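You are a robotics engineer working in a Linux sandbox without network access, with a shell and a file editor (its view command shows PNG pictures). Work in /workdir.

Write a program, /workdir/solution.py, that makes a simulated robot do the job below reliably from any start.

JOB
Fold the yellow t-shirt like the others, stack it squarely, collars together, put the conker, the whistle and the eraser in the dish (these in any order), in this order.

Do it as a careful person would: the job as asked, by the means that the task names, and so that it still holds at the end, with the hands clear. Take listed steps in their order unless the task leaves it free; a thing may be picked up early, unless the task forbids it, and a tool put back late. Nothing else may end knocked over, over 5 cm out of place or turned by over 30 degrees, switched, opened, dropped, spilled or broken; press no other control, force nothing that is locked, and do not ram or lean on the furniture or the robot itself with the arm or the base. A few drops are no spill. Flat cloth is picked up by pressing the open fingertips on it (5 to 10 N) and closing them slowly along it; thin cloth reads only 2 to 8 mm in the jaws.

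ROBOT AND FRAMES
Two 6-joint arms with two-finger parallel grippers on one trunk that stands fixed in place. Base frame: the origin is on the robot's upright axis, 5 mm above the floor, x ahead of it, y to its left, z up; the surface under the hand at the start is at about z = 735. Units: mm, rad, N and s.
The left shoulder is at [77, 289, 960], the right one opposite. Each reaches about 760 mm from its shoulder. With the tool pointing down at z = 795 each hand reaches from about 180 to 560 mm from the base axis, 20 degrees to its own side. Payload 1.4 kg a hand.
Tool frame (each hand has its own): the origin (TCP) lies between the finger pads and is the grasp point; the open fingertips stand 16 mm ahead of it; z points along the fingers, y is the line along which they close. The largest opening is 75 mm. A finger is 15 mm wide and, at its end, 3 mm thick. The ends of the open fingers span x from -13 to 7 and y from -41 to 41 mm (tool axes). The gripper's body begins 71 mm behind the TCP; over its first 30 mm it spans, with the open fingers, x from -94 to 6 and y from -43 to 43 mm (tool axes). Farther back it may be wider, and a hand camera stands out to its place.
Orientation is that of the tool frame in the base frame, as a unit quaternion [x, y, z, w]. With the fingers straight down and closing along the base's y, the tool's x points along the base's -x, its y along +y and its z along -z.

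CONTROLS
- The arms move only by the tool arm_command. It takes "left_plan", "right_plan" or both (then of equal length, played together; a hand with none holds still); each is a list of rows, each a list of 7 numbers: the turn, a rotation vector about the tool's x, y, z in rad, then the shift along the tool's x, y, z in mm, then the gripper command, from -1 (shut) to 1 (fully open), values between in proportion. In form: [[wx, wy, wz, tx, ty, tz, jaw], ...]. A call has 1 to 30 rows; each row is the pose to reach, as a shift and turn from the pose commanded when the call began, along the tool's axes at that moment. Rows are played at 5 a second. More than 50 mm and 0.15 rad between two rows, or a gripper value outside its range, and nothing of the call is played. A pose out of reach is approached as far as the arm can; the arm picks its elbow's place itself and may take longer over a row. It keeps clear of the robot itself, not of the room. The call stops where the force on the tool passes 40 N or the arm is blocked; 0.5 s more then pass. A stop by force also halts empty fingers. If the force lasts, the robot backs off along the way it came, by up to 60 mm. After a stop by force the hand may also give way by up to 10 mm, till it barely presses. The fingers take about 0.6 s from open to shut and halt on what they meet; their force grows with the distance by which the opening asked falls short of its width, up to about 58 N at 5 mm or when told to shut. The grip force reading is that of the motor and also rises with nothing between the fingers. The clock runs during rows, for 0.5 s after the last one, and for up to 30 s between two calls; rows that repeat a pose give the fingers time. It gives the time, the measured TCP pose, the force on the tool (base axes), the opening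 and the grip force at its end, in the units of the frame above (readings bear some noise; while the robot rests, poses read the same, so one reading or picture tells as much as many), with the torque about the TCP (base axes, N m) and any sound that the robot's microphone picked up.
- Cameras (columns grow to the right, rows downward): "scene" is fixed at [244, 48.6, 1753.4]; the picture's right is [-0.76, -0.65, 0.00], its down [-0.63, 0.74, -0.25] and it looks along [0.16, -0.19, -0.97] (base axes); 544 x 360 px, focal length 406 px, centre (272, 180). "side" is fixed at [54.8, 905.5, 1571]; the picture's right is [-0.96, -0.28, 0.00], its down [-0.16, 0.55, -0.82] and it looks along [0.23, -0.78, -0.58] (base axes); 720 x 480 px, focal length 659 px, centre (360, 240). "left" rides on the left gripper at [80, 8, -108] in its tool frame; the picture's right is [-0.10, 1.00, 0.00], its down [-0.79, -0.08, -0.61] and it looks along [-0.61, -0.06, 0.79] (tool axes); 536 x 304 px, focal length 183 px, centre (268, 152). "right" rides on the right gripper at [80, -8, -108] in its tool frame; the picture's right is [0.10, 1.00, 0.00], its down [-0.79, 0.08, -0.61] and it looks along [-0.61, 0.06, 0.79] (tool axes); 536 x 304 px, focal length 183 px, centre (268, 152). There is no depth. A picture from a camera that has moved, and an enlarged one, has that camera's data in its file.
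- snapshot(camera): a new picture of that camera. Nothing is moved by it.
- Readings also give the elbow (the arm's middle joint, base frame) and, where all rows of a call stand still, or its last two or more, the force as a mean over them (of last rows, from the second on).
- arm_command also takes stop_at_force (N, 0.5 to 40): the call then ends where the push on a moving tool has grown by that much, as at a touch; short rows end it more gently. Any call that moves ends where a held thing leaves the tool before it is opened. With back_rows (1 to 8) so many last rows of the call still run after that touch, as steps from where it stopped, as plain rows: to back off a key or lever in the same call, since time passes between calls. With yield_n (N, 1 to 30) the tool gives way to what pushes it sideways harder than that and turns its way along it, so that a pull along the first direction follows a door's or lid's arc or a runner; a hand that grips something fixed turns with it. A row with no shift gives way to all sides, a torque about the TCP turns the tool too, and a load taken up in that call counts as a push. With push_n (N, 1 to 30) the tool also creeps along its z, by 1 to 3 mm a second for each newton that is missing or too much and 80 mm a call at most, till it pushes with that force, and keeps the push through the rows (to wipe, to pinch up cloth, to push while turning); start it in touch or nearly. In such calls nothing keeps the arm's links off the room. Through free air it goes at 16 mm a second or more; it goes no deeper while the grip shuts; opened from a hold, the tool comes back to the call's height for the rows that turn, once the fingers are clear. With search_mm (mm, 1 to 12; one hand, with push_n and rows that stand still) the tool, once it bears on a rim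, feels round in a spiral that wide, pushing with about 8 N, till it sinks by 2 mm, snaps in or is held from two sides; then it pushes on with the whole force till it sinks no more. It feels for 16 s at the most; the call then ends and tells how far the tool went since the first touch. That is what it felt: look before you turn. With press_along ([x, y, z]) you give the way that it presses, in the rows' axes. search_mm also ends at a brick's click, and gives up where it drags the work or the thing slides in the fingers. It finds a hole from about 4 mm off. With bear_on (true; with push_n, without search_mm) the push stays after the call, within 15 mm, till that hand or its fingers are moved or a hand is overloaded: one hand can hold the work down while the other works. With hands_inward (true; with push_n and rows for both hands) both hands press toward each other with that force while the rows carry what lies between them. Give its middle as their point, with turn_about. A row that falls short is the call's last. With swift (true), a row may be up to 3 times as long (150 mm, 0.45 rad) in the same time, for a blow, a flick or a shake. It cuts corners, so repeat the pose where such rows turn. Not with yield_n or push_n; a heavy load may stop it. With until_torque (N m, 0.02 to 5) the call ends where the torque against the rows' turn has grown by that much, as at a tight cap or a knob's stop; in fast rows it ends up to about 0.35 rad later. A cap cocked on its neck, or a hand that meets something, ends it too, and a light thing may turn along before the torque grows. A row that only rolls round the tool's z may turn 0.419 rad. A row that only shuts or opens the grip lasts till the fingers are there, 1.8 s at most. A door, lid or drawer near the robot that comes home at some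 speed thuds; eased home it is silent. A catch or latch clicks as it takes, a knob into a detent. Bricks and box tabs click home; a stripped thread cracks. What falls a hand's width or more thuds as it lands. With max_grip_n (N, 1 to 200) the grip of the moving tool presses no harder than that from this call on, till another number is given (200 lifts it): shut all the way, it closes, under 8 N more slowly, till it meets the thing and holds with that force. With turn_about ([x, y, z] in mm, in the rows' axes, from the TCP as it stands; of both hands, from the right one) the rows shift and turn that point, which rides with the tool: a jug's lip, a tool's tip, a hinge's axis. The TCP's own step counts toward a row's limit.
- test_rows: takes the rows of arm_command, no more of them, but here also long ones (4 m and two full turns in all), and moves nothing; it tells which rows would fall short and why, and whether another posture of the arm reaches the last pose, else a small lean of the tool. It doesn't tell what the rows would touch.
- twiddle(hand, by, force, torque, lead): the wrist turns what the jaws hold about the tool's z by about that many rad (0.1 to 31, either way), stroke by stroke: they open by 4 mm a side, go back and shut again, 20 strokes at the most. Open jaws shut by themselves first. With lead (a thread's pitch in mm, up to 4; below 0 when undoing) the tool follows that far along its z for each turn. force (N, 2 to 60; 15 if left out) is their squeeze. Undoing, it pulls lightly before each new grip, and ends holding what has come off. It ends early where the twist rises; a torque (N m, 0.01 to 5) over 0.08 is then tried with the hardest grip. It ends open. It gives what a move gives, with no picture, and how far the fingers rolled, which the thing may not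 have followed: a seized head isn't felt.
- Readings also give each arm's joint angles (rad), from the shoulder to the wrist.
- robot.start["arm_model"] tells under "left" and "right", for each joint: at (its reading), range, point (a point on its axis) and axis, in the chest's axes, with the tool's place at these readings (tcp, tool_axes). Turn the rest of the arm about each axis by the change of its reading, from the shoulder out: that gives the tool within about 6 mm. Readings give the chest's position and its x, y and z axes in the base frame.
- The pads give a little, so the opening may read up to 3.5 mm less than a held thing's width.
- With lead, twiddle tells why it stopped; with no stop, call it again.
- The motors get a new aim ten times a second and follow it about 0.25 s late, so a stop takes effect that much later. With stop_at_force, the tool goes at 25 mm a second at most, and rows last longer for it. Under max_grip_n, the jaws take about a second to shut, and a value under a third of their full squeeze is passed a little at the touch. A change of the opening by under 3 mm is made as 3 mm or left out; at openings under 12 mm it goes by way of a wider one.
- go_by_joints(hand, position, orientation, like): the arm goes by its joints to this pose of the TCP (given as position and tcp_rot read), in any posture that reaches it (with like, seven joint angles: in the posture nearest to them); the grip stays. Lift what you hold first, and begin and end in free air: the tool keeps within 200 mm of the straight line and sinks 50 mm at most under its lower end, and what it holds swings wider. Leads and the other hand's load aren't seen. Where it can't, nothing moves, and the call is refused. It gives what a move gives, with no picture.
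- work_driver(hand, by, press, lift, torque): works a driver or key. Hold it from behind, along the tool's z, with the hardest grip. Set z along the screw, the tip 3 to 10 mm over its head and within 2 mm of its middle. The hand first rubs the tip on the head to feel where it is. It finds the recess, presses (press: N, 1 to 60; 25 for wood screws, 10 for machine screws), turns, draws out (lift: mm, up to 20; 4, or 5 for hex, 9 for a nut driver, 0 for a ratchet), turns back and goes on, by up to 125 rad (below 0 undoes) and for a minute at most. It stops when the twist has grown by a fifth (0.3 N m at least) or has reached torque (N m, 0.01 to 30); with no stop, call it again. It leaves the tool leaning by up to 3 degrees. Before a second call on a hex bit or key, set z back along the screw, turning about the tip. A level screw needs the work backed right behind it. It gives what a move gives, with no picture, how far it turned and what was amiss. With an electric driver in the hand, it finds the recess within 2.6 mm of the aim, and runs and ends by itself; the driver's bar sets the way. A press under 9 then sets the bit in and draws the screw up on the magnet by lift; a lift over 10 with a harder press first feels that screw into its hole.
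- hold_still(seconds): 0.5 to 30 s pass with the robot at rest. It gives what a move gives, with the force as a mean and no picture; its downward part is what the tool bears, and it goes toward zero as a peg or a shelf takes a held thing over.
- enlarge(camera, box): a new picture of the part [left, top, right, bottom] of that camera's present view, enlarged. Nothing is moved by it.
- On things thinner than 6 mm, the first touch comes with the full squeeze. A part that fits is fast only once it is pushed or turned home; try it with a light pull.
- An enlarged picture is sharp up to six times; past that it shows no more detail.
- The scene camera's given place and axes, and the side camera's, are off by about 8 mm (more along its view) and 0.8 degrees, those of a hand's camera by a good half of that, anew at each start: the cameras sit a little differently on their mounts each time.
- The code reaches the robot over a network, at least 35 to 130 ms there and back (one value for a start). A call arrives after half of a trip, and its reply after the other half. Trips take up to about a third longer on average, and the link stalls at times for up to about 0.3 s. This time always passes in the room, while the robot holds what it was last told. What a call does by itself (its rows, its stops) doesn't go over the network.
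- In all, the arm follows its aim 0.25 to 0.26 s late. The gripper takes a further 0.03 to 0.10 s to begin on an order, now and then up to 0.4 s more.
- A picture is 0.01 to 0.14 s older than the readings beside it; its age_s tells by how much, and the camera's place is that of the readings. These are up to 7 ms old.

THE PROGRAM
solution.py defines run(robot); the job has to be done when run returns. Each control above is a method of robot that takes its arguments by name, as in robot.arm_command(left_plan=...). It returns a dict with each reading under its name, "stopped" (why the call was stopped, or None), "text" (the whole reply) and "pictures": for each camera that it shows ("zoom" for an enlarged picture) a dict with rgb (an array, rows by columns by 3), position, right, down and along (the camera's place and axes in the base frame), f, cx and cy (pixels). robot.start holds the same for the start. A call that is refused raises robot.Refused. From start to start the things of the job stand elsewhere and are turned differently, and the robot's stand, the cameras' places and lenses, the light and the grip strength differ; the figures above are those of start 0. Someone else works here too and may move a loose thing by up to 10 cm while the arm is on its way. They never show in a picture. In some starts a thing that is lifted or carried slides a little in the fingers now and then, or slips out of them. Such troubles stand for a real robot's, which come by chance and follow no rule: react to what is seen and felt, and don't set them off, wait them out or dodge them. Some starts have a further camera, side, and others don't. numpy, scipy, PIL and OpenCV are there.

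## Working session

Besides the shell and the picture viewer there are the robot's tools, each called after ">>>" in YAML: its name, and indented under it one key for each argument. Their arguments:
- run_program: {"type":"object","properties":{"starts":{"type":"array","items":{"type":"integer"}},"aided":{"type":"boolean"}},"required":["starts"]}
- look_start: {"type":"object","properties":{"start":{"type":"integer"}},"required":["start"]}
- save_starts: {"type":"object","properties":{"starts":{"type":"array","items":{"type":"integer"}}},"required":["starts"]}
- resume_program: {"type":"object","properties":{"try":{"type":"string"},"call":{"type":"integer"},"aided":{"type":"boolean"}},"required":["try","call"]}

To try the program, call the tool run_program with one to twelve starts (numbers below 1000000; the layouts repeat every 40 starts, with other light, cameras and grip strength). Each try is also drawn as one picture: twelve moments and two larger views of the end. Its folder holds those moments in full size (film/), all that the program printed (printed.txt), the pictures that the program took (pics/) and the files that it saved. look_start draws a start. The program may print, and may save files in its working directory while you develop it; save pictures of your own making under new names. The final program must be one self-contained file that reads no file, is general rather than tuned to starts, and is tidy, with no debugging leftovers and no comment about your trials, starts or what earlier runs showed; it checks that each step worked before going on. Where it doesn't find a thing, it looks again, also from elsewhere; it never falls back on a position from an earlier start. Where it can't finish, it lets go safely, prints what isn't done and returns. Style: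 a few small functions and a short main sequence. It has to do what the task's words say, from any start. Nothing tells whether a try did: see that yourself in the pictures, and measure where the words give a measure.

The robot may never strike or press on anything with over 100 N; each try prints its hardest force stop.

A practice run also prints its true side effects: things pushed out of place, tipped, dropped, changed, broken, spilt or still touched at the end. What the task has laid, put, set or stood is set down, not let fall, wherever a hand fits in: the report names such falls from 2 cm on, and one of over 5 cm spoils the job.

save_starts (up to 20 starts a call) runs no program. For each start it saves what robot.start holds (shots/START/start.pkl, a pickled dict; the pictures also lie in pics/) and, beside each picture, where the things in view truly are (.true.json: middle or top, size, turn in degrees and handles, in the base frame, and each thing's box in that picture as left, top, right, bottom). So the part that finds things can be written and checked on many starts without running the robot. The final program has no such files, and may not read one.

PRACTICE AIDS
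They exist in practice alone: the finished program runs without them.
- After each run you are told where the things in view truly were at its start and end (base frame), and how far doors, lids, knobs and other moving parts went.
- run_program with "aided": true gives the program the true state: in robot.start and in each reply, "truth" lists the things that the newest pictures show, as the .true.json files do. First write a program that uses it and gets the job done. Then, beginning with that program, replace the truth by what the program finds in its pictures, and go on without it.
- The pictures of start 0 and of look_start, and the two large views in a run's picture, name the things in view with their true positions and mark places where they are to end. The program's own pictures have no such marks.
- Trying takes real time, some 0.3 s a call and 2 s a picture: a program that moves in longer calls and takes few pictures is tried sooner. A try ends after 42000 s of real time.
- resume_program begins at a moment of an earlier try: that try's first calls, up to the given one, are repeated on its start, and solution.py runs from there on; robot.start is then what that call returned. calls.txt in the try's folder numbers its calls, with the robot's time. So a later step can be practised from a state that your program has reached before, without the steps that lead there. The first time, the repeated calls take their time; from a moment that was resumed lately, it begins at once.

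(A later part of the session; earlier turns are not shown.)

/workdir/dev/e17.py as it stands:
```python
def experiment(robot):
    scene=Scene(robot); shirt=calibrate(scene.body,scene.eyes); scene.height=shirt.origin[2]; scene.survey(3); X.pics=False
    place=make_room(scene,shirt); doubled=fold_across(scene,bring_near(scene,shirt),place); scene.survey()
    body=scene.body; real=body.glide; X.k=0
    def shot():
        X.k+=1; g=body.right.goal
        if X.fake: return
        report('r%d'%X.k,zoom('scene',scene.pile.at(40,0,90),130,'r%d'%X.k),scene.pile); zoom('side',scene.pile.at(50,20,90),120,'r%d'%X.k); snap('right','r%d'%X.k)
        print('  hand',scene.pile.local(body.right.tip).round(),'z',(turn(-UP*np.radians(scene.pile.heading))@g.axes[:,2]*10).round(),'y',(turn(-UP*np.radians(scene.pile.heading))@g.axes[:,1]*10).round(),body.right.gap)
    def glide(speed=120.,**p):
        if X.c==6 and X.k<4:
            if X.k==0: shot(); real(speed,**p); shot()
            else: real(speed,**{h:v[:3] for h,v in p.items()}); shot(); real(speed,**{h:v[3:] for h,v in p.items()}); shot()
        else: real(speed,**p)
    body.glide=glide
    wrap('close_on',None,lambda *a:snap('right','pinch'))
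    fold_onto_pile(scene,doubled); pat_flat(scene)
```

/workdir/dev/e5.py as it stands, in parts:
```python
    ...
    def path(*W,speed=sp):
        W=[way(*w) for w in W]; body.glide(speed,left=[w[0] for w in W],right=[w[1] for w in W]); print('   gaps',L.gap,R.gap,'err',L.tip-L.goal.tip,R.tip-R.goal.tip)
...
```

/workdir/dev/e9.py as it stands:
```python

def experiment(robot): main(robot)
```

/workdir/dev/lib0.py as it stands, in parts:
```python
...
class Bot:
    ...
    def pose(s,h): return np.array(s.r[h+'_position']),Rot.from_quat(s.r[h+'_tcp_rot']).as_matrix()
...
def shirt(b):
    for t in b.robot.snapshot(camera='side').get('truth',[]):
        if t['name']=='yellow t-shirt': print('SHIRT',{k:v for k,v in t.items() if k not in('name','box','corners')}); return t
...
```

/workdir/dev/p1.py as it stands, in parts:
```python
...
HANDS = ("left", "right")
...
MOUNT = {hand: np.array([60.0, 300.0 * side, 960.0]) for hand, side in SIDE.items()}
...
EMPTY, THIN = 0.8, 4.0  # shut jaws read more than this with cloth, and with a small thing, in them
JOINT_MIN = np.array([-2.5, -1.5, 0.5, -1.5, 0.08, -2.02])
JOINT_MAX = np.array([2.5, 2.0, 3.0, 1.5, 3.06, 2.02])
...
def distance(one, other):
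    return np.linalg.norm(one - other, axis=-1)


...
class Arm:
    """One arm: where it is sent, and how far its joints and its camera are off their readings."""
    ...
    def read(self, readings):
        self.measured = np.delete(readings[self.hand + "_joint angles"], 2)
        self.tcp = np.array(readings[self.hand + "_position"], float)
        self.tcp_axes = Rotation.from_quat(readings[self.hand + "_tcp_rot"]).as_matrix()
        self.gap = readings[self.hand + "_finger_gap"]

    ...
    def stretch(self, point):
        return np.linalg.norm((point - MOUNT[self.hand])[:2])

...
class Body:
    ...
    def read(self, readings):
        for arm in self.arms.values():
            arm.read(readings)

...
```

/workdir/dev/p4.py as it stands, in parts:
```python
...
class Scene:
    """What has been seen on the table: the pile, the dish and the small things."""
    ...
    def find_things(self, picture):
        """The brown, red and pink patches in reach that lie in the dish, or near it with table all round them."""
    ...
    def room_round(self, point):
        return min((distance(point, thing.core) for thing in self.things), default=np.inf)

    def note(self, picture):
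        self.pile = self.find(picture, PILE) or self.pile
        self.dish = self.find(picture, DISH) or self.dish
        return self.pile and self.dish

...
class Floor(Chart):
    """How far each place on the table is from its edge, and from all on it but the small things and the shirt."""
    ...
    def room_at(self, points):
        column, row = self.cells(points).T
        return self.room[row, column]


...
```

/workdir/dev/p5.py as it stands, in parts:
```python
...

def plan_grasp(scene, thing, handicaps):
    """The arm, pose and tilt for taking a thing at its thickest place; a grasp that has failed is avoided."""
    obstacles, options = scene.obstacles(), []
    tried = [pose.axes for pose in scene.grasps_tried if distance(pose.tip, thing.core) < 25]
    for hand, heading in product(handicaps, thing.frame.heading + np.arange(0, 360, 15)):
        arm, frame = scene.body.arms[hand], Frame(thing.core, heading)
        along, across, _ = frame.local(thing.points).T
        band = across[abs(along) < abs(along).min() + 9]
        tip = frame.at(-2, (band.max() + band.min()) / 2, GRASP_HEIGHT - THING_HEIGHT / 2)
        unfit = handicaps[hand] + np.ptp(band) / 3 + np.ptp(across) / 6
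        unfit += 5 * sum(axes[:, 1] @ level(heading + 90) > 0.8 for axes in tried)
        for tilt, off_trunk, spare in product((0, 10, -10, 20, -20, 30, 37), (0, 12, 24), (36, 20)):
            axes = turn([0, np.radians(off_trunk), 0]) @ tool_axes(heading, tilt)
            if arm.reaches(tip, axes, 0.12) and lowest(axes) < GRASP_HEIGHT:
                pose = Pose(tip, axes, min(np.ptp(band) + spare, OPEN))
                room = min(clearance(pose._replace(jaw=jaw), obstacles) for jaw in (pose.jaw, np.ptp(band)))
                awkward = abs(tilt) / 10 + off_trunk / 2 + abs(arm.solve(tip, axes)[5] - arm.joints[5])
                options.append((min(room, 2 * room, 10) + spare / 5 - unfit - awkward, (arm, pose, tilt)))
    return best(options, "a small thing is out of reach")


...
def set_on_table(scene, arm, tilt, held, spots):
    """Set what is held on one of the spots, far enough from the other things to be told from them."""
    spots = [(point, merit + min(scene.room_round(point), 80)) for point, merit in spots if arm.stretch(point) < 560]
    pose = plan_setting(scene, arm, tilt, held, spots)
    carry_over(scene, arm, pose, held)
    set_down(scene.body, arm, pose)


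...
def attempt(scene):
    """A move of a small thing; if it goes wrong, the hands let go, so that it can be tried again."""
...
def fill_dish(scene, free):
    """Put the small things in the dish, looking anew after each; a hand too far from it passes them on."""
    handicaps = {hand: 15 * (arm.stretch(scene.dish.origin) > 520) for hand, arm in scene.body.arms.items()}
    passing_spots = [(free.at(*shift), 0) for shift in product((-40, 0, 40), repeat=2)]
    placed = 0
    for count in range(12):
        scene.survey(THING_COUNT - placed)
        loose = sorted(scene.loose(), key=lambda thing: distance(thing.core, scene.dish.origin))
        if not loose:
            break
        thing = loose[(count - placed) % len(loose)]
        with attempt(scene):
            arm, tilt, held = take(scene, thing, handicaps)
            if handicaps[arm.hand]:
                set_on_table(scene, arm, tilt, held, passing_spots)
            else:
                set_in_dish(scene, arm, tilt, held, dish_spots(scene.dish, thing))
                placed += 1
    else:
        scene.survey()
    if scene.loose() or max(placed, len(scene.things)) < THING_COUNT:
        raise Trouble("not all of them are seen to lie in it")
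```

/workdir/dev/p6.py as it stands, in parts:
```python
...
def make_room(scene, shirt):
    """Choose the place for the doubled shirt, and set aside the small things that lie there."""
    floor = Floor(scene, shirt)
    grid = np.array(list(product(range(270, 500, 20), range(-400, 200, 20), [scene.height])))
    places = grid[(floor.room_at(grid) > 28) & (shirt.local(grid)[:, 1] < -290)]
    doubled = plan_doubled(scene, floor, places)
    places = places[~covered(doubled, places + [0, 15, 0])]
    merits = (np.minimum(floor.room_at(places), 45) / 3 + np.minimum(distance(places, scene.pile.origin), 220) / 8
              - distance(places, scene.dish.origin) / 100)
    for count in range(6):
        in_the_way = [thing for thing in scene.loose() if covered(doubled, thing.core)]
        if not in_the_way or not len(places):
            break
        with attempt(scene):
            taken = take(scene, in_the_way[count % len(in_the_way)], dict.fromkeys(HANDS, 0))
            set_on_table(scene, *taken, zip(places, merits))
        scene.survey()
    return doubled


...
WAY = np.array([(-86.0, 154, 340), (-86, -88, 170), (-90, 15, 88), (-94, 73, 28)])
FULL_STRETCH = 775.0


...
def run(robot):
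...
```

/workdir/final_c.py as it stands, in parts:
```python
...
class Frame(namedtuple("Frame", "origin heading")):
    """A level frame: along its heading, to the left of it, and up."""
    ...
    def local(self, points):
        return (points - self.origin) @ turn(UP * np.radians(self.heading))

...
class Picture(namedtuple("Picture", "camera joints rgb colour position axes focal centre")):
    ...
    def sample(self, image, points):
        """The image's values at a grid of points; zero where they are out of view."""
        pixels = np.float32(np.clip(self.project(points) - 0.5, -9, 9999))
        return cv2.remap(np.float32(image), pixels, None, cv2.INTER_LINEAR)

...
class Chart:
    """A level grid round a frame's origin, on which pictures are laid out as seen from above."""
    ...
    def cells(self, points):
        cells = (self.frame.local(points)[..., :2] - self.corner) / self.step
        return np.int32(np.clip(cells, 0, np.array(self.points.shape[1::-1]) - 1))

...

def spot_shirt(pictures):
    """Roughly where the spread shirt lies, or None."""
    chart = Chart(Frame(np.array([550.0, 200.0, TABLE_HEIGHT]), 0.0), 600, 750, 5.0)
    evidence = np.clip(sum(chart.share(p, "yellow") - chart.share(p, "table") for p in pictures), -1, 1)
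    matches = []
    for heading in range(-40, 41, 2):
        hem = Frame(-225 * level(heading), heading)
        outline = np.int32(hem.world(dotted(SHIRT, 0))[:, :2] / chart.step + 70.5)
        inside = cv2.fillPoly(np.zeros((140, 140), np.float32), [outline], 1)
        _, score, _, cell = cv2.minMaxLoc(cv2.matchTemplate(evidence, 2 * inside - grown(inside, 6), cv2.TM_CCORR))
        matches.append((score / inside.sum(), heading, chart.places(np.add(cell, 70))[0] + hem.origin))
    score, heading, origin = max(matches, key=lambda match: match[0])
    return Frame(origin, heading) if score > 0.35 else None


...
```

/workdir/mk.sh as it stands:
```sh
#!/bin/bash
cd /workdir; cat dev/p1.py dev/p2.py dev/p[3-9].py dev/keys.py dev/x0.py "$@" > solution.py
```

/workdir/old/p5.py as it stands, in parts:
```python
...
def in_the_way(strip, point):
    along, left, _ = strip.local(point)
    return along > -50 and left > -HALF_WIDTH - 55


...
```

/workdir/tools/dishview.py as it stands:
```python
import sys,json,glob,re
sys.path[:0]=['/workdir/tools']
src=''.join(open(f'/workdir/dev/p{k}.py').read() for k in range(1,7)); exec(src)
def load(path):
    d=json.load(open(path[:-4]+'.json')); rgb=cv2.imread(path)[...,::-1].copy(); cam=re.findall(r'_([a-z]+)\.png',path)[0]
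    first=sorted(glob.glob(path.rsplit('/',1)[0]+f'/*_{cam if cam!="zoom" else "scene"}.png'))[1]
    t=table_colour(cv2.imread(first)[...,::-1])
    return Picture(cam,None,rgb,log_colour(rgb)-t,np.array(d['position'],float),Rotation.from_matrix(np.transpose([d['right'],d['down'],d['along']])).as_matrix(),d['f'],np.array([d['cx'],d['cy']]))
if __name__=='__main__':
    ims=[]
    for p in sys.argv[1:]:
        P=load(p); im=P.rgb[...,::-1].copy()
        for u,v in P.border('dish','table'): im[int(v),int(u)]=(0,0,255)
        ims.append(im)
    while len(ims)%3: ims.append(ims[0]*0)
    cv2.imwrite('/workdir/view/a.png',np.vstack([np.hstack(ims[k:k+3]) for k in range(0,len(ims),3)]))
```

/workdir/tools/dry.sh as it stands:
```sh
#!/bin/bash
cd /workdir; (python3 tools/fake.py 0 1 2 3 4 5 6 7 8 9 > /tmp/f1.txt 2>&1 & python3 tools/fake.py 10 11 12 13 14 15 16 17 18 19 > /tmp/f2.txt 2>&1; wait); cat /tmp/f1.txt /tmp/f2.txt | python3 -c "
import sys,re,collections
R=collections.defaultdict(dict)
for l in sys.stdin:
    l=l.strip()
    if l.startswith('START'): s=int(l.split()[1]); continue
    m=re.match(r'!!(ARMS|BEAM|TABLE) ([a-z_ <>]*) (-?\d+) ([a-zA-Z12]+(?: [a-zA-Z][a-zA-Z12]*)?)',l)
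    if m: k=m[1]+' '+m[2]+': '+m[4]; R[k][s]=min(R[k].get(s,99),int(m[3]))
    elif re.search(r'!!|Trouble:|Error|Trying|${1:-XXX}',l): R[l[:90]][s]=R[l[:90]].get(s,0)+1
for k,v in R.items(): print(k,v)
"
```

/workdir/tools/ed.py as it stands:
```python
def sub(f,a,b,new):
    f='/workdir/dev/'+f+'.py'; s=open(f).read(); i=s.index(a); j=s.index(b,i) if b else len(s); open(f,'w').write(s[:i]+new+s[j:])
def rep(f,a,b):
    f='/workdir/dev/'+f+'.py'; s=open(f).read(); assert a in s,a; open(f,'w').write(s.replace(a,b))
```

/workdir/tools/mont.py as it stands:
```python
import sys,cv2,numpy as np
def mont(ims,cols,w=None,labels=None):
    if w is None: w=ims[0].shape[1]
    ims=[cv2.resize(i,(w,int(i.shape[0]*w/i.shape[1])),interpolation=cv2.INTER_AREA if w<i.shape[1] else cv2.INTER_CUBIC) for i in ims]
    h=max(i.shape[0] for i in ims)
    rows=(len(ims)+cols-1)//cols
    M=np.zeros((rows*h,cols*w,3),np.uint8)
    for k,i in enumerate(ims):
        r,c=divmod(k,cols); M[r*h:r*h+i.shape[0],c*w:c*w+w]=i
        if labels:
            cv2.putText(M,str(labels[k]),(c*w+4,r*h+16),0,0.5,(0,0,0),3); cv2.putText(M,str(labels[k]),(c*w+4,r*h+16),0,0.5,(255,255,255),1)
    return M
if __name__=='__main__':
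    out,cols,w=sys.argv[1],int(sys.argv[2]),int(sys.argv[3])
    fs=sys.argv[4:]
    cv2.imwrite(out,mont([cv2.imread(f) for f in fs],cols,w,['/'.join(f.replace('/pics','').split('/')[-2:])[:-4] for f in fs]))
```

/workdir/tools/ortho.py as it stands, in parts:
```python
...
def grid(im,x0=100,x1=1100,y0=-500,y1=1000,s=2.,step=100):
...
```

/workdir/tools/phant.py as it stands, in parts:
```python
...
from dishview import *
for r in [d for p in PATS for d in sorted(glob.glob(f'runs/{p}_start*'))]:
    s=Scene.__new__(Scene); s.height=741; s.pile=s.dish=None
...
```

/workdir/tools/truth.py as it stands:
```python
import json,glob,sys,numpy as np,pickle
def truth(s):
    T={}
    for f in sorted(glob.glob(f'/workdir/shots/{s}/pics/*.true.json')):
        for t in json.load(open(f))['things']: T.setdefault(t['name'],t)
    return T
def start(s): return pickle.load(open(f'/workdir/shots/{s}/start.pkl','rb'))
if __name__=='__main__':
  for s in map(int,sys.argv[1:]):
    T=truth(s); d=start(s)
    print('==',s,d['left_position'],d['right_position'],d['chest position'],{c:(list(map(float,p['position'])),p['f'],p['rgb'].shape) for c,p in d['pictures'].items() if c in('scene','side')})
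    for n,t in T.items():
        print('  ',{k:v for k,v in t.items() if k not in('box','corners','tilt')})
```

View /workdir/view/a.png

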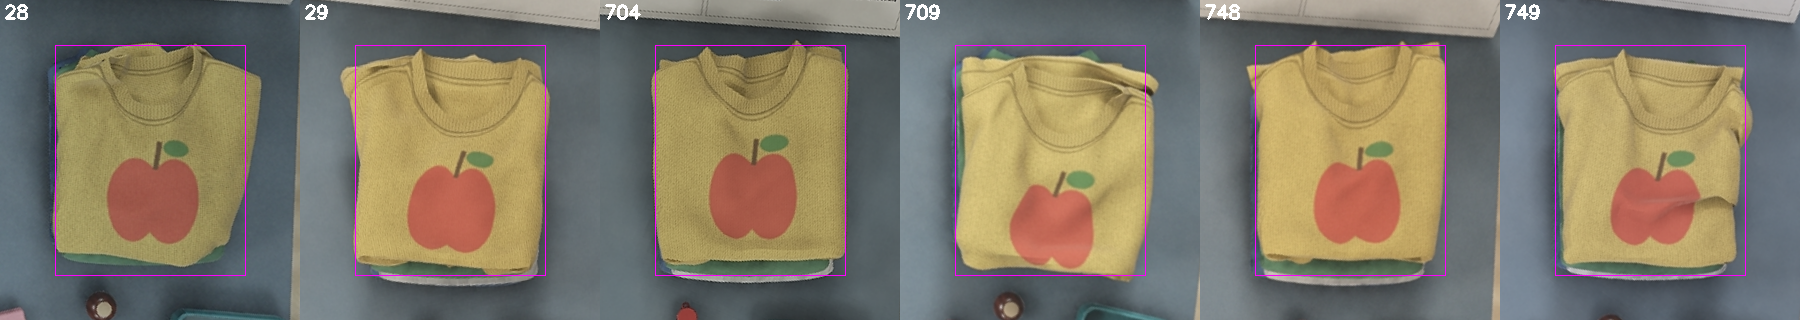

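```bash
cd /workdir && grep "PLAN\|THING\|GOT" runs/049_start{704,709,749,29}/out.txt | cut -c10-; ls runs/049_start709/pics/*zoom.png | head -4; python3 - <<'E'
import sys,glob; sys.argv=['x']; sys.path.insert(0,'/workdir/tools')
from dishview import *
class B: pass
fs=[]
for n in (704,709,749,29):
    s=Scene.__new__(Scene); s.height=738; s.pile=s.dish=None; s.body=B(); s.body.arms={h:Arm.__new__(Arm) for h in HANDS}
    for h,a in s.body.arms.items(): a.hand=h
    for f in sorted(glob.glob(f'runs/049_start{n}/pics/*_zoom.png'))[:3]:
        P=load(f); s.note(P); print(n,[(t.core[:2].round().tolist(),round(t.length),round(t.width)) for t in s.find_things(P)]); fs.append(f)
import subprocess; subprocess.run(['python3','tools/mont.py','view/b.png','3','520',*fs[:9]])
E
```

```text
start704/out.txt:PLAN [500. 127.] -90 rS 613 block 2 places 22
start704/out.txt:THING l [503. 158.] 49 28 [-1.  3.] h -47 20
start704/out.txt:GOT 19.1 [-0. -4.  1.]
start704/out.txt:THING r [324.  94.] 31 29 [-1.  1.] h 7 0
start704/out.txt:GOT 31.3 [-0. -2.  4.]
start709/out.txt:PLAN [581.   7.] -80 rS 604 block 2 places 29
start709/out.txt:THING l [436. -18.] 51 23 [2. 4.] h -131 0
start709/out.txt:GOT 19.7 [-2. -2.  2.]
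start709/out.txt:THING l [412.  39.] 49 25 [-5.  5.] h 6 0
start709/out.txt:GOT 19.4 [2. 1. 2.]
start749/out.txt:PLAN [571.  17.] -80 rS 601 block 2 places 32
start749/out.txt:THING l [434. -20.] 52 23 [3. 6.] h -130 0
start749/out.txt:GOT 19.7 [ 0. -1.  3.]
start749/out.txt:THING l [409.  39.] 48 26 [-5.  5.] h -11 0
start749/out.txt:GOT 19.0 [ 2. -3.  1.]
start29/out.txt:PLAN [571.  17.] -80 rS 601 block 2 places 32
start29/out.txt:THING r [434. -19.] 53 23 [-4. -1.] h 45 10
start29/out.txt:GOT 19.5 [1. 2. 1.]
start29/out.txt:THING l [409.  38.] 48 28 [-3.  6.] h -10 0
start29/out.txt:GOT 19.2 [ 3. -1.  2.]
runs/049_start709/pics/047_zoom.png
runs/049_start709/pics/067_zoom.png
runs/049_start709/pics/083_zoom.png
runs/049_start709/pics/108_zoom.png
704 [([475.0, 150.0], 48, 27), ([404.0, 35.0], 52, 23), ([297.0, 88.0], 31, 31)]
704 [([316.0, -5.0], 48, 27), ([404.0, 34.0], 52, 23), ([297.0, 88.0], 31, 29)]
704 [([328.0, 10.0], 84, 42), ([409.0, 34.0], 51, 23)]
709 [([416.0, 45.0], 48, 24), ([439.0, -12.0], 50, 23), ([499.0, -171.0], 31, 30)]
709 [([416.0, 45.0], 48, 24), ([412.0, -111.0], 51, 25), ([499.0, -171.0], 31, 30)]
709 [([439.0, -114.0], 88, 28), ([499.0, -171.0], 31, 30)]
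749 [([414.0, 32.0], 48, 26), ([439.0, -26.0], 52, 23), ([501.0, -188.0], 30, 29)]
749 [([414.0, 32.0], 48, 26), ([428.0, -111.0], 54, 24), ([501.0, -188.0], 30, 29)]
749 [([454.0, -111.0], 83, 31), ([501.0, -188.0], 30, 29)]
29 [([402.0, 42.0], 47, 28), ([426.0, -14.0], 52, 23), ([486.0, -174.0], 32, 30)]
29 [([402.0, 42.0], 47, 28), ([413.0, -112.0], 51, 25), ([486.0, -173.0], 32, 30)]
29 [([436.0, -104.0], 79, 40), ([486.0, -173.0], 32, 30)]
```

View /workdir/view/b.png

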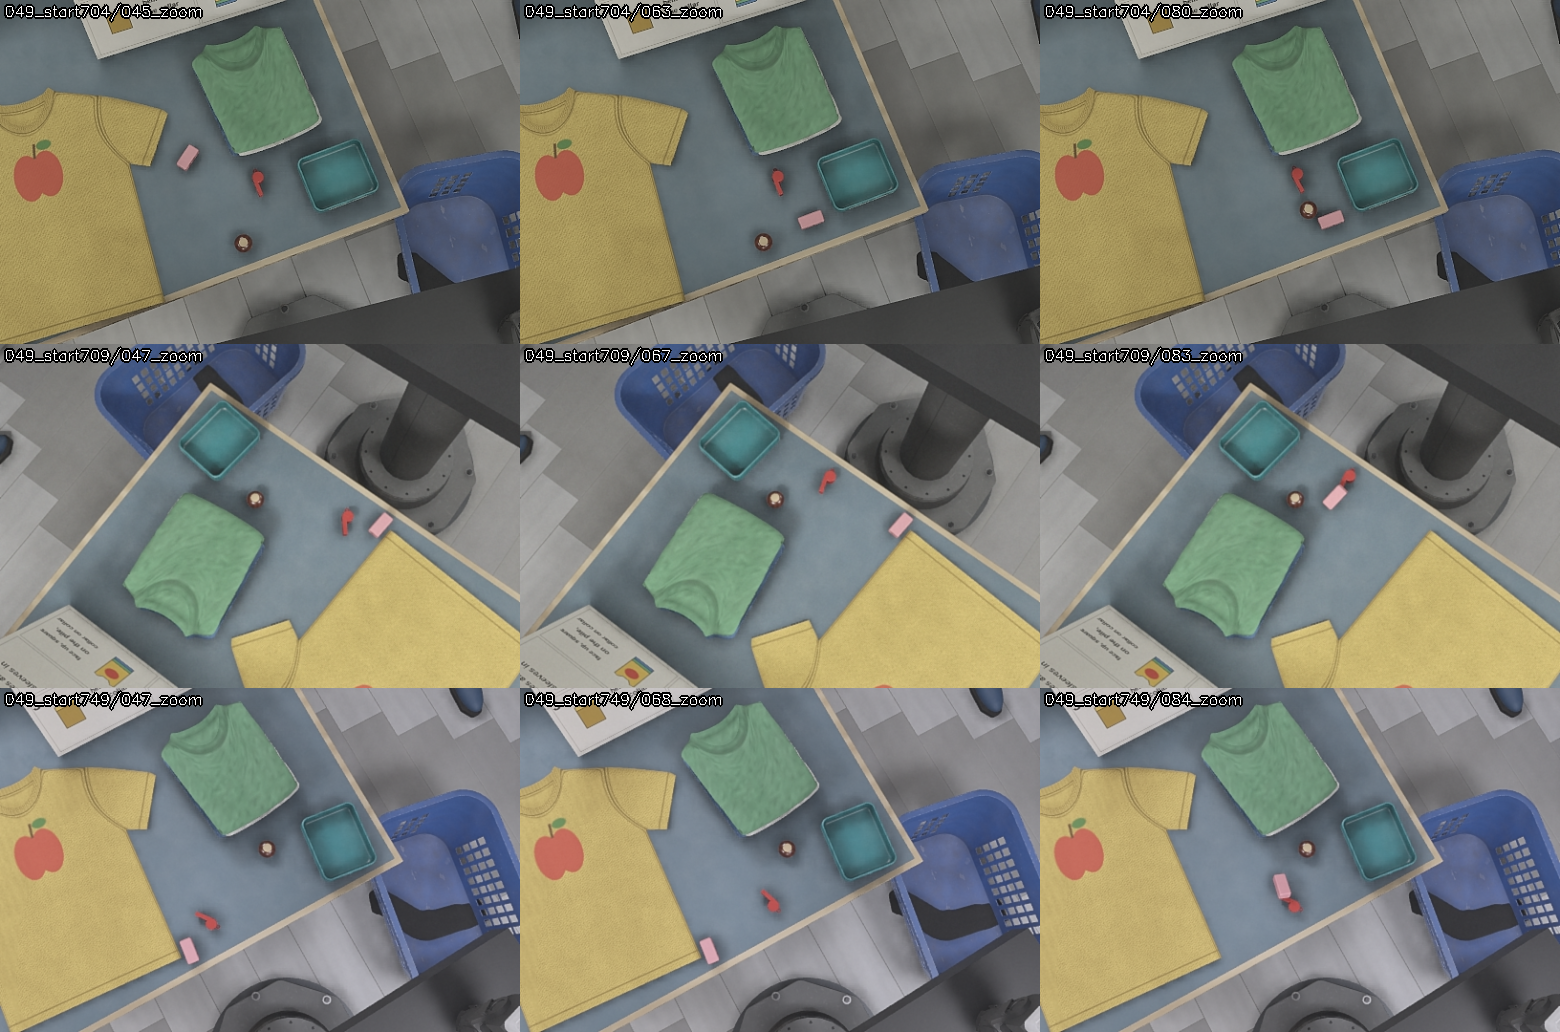

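```bash
cd /workdir && cat > tools/aside.py <<'E'
"""offline make_room on saved pictures: least gap between the things afterwards"""
import sys,glob,pickle; VAR=sys.argv[1]; sys.argv=['x']; sys.path.insert(0,'/workdir/tools')
import dishview as D, numpy as np
from truth import start
src=D.src
V={'now':[], 'old':[('merit + min(scene.room_round(point), 80)','merit')],
   'hand':[('merit + min(scene.room_round(point), 80)','merit'),('dict.fromkeys(HANDS, 0)','{hand: 20 * np.mean([arm.stretch(p) > 560 for p in places]) for hand, arm in scene.body.arms.items()}')],
   'both':[('min(scene.room_round(point), 80)','min(scene.room_round(point), 120) / 2'),('dict.fromkeys(HANDS, 0)','{hand: 20 * np.mean([arm.stretch(p) > 560 for p in places]) for hand, arm in scene.body.arms.items()}')]}
for a,b in V[VAR]: assert a in src; src=src.replace(a,b)
G={}; exec(src,G)
class R: start=start(0)
out=[]
for r in [d for p in('028','030','034','047','049') for d in sorted(glob.glob(f'runs/{p}_start*'))]:
    z=sorted(glob.glob(r+'/pics/*_zoom.png'))[0]; k=int(z[-12:-9]); W=D.load(r+'/pics/%03d_scene.png'%(k-1)); Z=D.load(z)
    s=G['Scene'](R); s.height=741; s.note(W)
    if not s.note(Z): continue
    s.things=s.find_things(Z); sh=G['spot_shirt']([W])
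    if not sh: continue
    s.eyes.look=lambda *a:W; s.survey=lambda *a:None; log=[]
    def take(scene,thing,h):
        scene.things=[o for o in scene.things if o is not thing]; arm,pose,tilt=G['plan_grasp'](scene,thing,h); G['H']=thing,pose
        return arm,tilt,(G['thinned'](thing.points,6)-pose.tip)@pose.axes
    def down(body,arm,pose):
        t,p=G['H']; mv=lambda x:(x-p.tip)@p.axes@pose.axes.T+pose.tip; n=t._replace(points=mv(t.points),core=mv(t.core))
        log.append(arm.hand[0]+str(round(min(np.linalg.norm(o.points[:,None,:2]-n.points[:,:2],axis=2).min() for o in s.things)))); s.things.append(n)
    G.update(take=take,set_down=down,carry_over=lambda *a:None,let_go=lambda s:log.append('FAIL'))
    for a in s.body.arms.values(): a.gap=22
    G['make_room'](s,sh)
    if log: out.append(r.split('start')[1]+':'+','.join(log))
print(VAR,*out)
E
for v in old now hand both; do python3 tools/aside.py $v > /tmp/as_$v.txt 2>&1 & done; wait; cat /tmp/as_{old,now,hand,both}.txt
```

```text
old 604:l9 606:l94,l33,l0 615:l44,l30 619:l26,l12 21:l18 23:r22,l29 24:l13,r11 29:l39,r30 30:l28 32:l38,l24 36:l29 37:l42,r27,l1 701:l23 703:r21,l27 704:l31,l5 709:l44,r27 710:l28 29:l39,r30 704:l31,l5 709:l46,r27 749:l60,r27
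now 604:l19 606:l94,l53,l13 615:l44,l49 619:l42,l34 21:l37 23:r42,l46 24:l32,r20 29:l53,r35 30:l41 32:l49,l21 36:l29 37:l42,r160,l48 701:l38 703:r30,l58 704:l31,l5 709:l44,r43 710:l42 29:l53,r35 704:l31,l5 709:l46,r43 749:l60,r47
hand 604:l9 606:l94,l33,l0 615:l44,l30 619:r27,l14 21:l18 23:r22,l29 24:l13,r11 29:r36,r37 30:l28 32:l38,l24 36:r30 37:l42,r27,l1 701:l23 703:r21,l27 704:l31,r161 709:r29,r51 710:r29 29:r36,r37 704:l31,r161 709:r29,r51 749:r31,r54
both 604:l19 606:l94,l53,l13 615:l72,l69 619:r176,l42 21:l37 23:r65,l75 24:l58,r12 29:r53,r35 30:l45 32:l52,l31 36:r44 37:l82,r120,l42 701:l38 703:r67,l64 704:l59,r161 709:r58,r43 710:r53 29:r53,r35 704:l59,r161 709:r61,r43 749:r62,r46
```

```bash
cd /workdir && cat > tools/places.py <<'E'
import sys,glob; sys.argv=['x']; sys.path.insert(0,'/workdir/tools')
from dishview import *
from truth import start
class R: start=start(0)
ims=[]
for r in [d for p in('028','030','034','047') for d in sorted(glob.glob(f'runs/{p}_start*'))]:
    z=sorted(glob.glob(r+'/pics/*_zoom.png'))[0]; k=int(z[-12:-9]); W=load(r+'/pics/%03d_scene.png'%(k-1)); Z=load(z)
    s=Scene(R); s.height=741; s.note(W); s.note(Z); s.things=s.find_things(Z); shirt=spot_shirt([W]); s.eyes.look=lambda *a:W
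    if not shirt: continue
    floor=Floor(s,shirt); grid=np.array(list(product(range(270,500,20),range(-400,200,20),[s.height])))
    places=grid[(floor.room_at(grid)>28)&(shirt.local(grid)[:,1]<-290)]
    ch=Chart(Frame(np.array([400,-100,741.]),0),180,330,3.0); im=np.uint8(W.sample(W.rgb,ch.points))[...,::-1].copy()
    for c in ch.cells(places): cv2.circle(im,c.tolist(),1,(0,0,255),-1)
    im=im.transpose(1,0,2)[::-1,::-1].copy(); cv2.putText(im,r.split('start')[1],(2,14),0,.5,(255,255,255),2); ims.append(im)
while len(ims)%7: ims.append(ims[0]*0)
cv2.imwrite('view/b.png',np.vstack([np.hstack(ims[k:k+7]) for k in range(0,len(ims),7)]))
E
python3 tools/places.py
```

```text
(no output)
```

View /workdir/view/b.png

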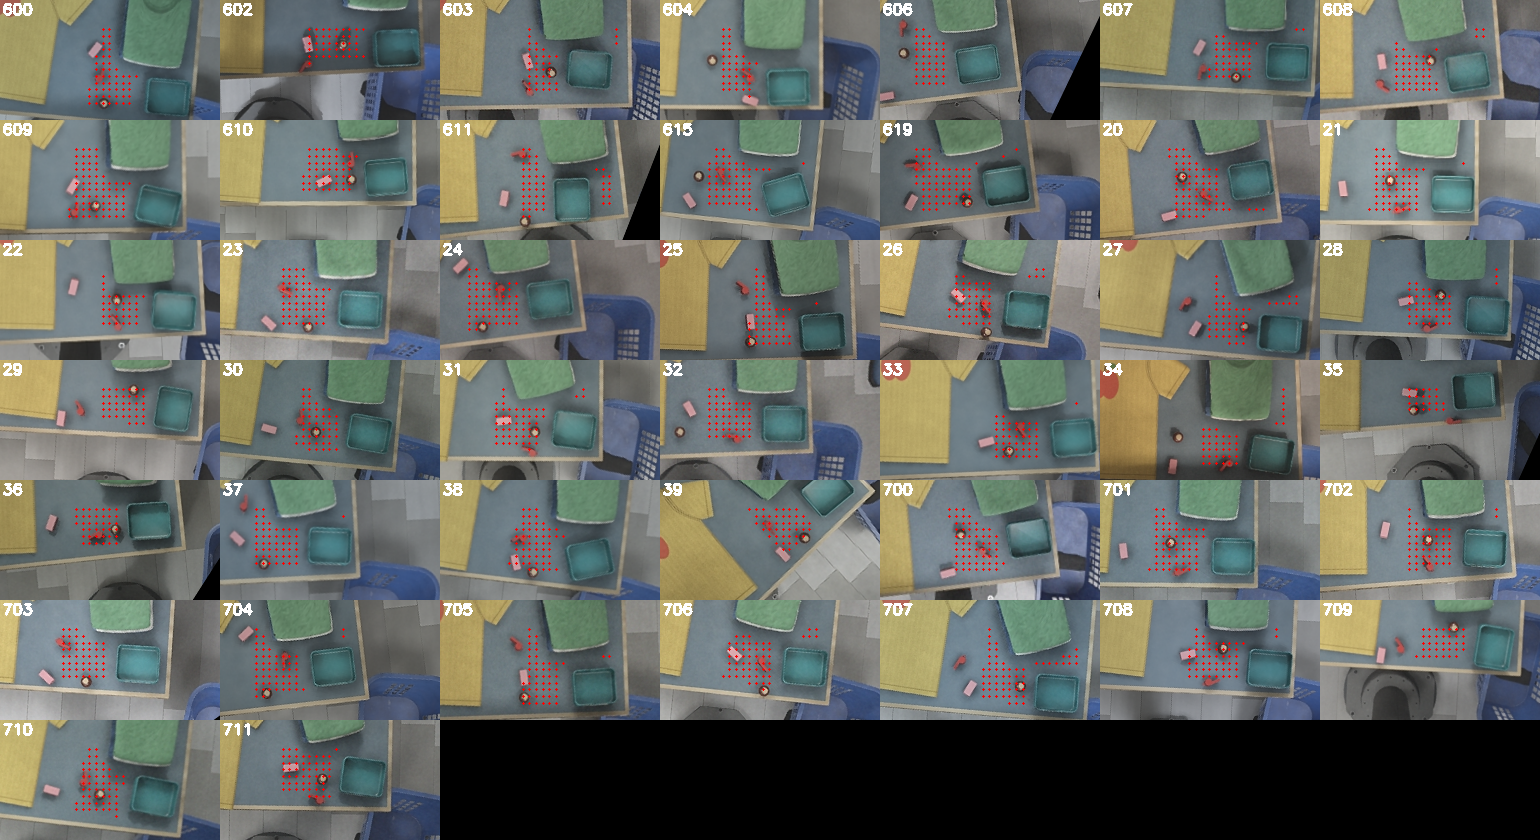

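```bash
cd /workdir && python3 - <<'E'
import sys; sys.path.insert(0,'tools')
from ed import *
rep('p6','''    places = grid[(floor.room_at(grid) > 28) & (shirt.local(grid)[:, 1] < -290)]
''','''    places = grid[(floor.room_at(grid) > 28) & (shirt.local(grid)[:, 1] < -290) & (scene.pile.local(grid)[:, 1] > 0)]
''')
rep('p6','''        with attempt(scene):
            taken = take(scene, in_the_way[count % len(in_the_way)], dict.fromkeys(HANDS, 0))
            set_on_table(scene, *taken, zip(places, merits))
''','''        handicaps = {hand: 20 * np.mean(arm.stretch(places) > EASY_STRETCH) for hand, arm in scene.body.arms.items()}
        with attempt(scene):
            set_on_table(scene, *take(scene, in_the_way[count % len(in_the_way)], handicaps), zip(places, merits))
''')
rep('p1','''        return np.linalg.norm((point - MOUNT[self.hand])[:2])''','''        return distance(point[..., :2], MOUNT[self.hand][:2])''')
rep('p5','''    spots = [(point, merit + min(scene.room_round(point), 80)) for point, merit in spots if arm.stretch(point) < 560]
''','''    spots = [(point, merit + min(scene.room_round(point), 120) / 2)
             for point, merit in spots if arm.stretch(point) < EASY_STRETCH]
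''')
rep('p6','FULL_STRETCH = 775.0\n','')
rep('p1','JOINT_MIN =','EASY_STRETCH, FULL_STRETCH = 560.0, 775.0  # from the mount: with the fingers down, and with them level\nJOINT_MIN =')
s=open('tools/aside.py').read(); i=s.index('V={'); j=s.index('for a,b in V')
open('tools/aside.py','w').write(s[:i]+"V={'a':[],'b':[('120) / 2','80)')],'c':[('120) / 2','100)')]}\n"+s[j:])
E
for v in a b c; do python3 tools/aside.py $v > /tmp/as_$v.txt 2>&1 & done; wait; cat /tmp/as_{a,b,c}.txt; python3 tools/mont.py view/b.png 4 450 runs/049_start{709,749,28}/x_{pinch_right,r1_scene,r2_scene,r1_side}.png
```

```text
a 604:l19 606:l94,l53,l13 615:l72,l69 619:l53,l30 21:l37 23:r65,l75 24:l58,r12 29:r53,r45 30:l45 32:l52,l31 36:r44 37:l82,r39,l8 701:l38 703:r67,l64 704:l59,l22 709:r58,r43 710:r53 29:r53,r45 704:l59,l21 709:r61,r40 749:r62,r46
b 604:l19 606:l94,l53,l13 615:l44,l49 619:l40,l41 21:l37 23:r42,l46 24:l32,r20 29:r42,r50 30:l41 32:l49,l21 36:r44 37:l42,r51,l7 701:l38 703:r30,l58 704:l31,l5 709:r43,r43 710:r43 29:r42,r50 704:l31,l5 709:r46,r43 749:r45,r34
c 604:l19 606:l94,l73,l12 615:l60,l71 619:l53,l48 21:l37 23:r50,l62 24:l58,r12 29:r53,r45 30:l45 32:l67,l30 36:r44 37:l60,r32,l8 701:l38 703:r51,l46 704:l59,l22 709:r58,r43 710:r53 29:r53,r45 704:l59,l21 709:r61,r40 749:r62,r46
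```

View /workdir/view/b.png

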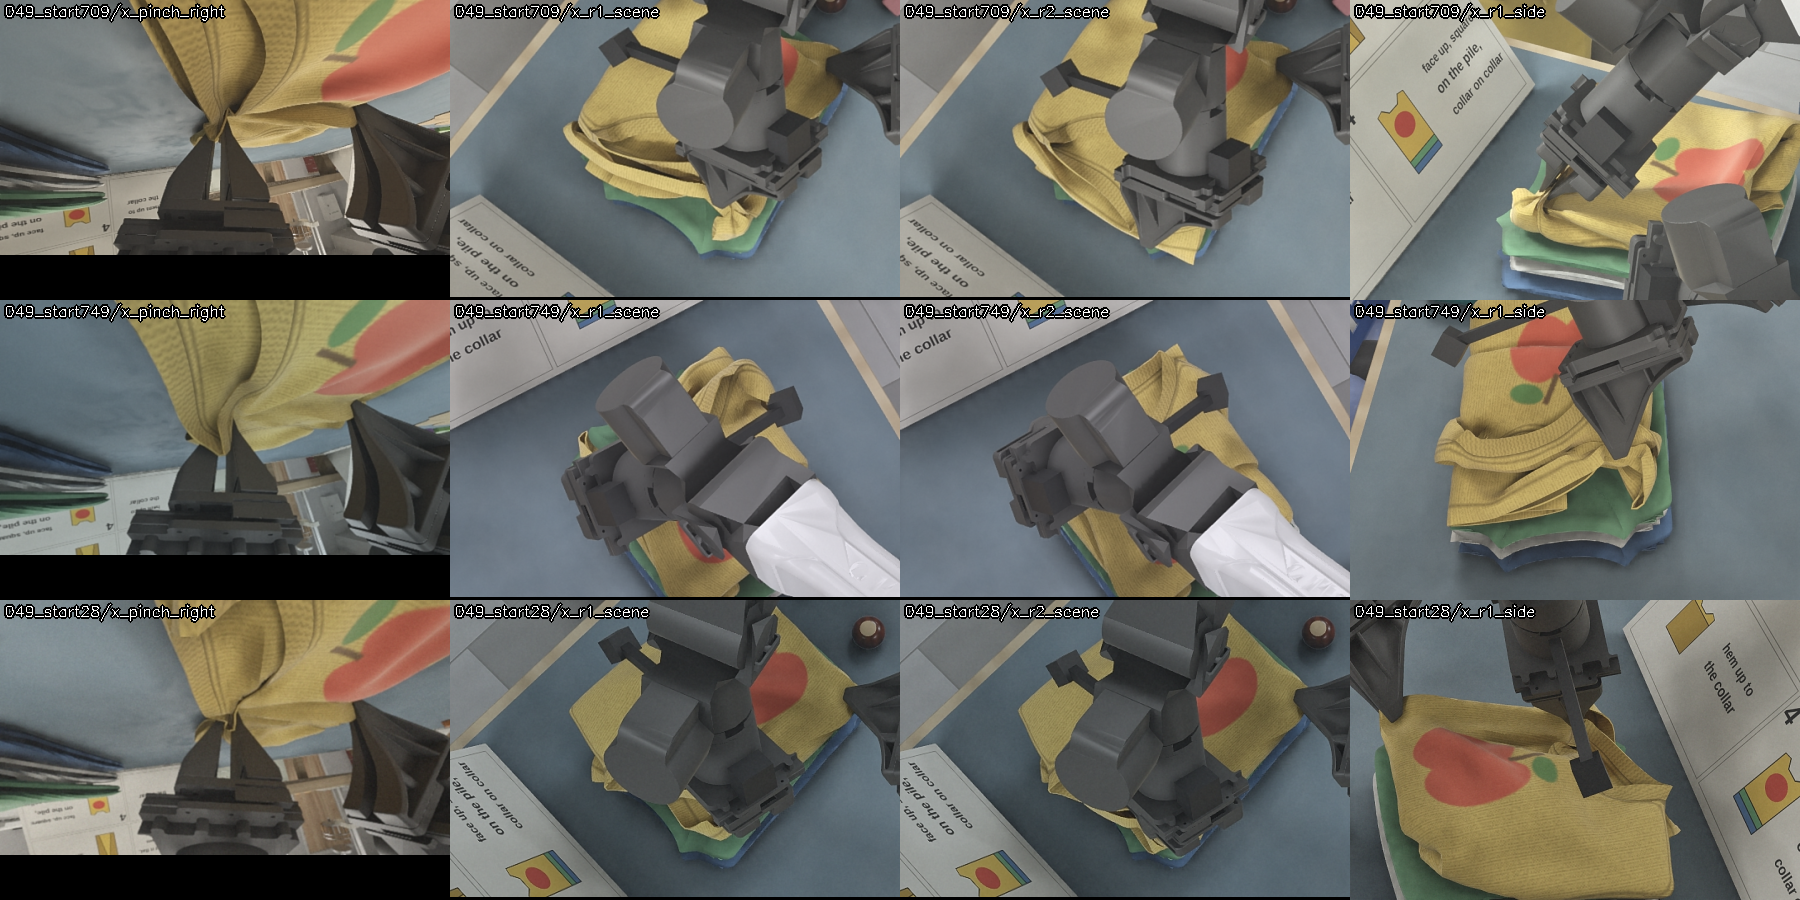

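```bash
cd /workdir && python3 - <<'E'
import sys; sys.path.insert(0,'tools')
from ed import *
rep('p5','120) / 2)','100))')
E
./mk.sh dev/e9.py; tools/dry.sh "Not done"; cat dev/p[1-6].py > solution.py; cp solution.py final_d.py; awk 'length>120' solution.py; md5sum solution.py
```

```text
773975c7569cb7302d6f64ea7d757c90  solution.py
```

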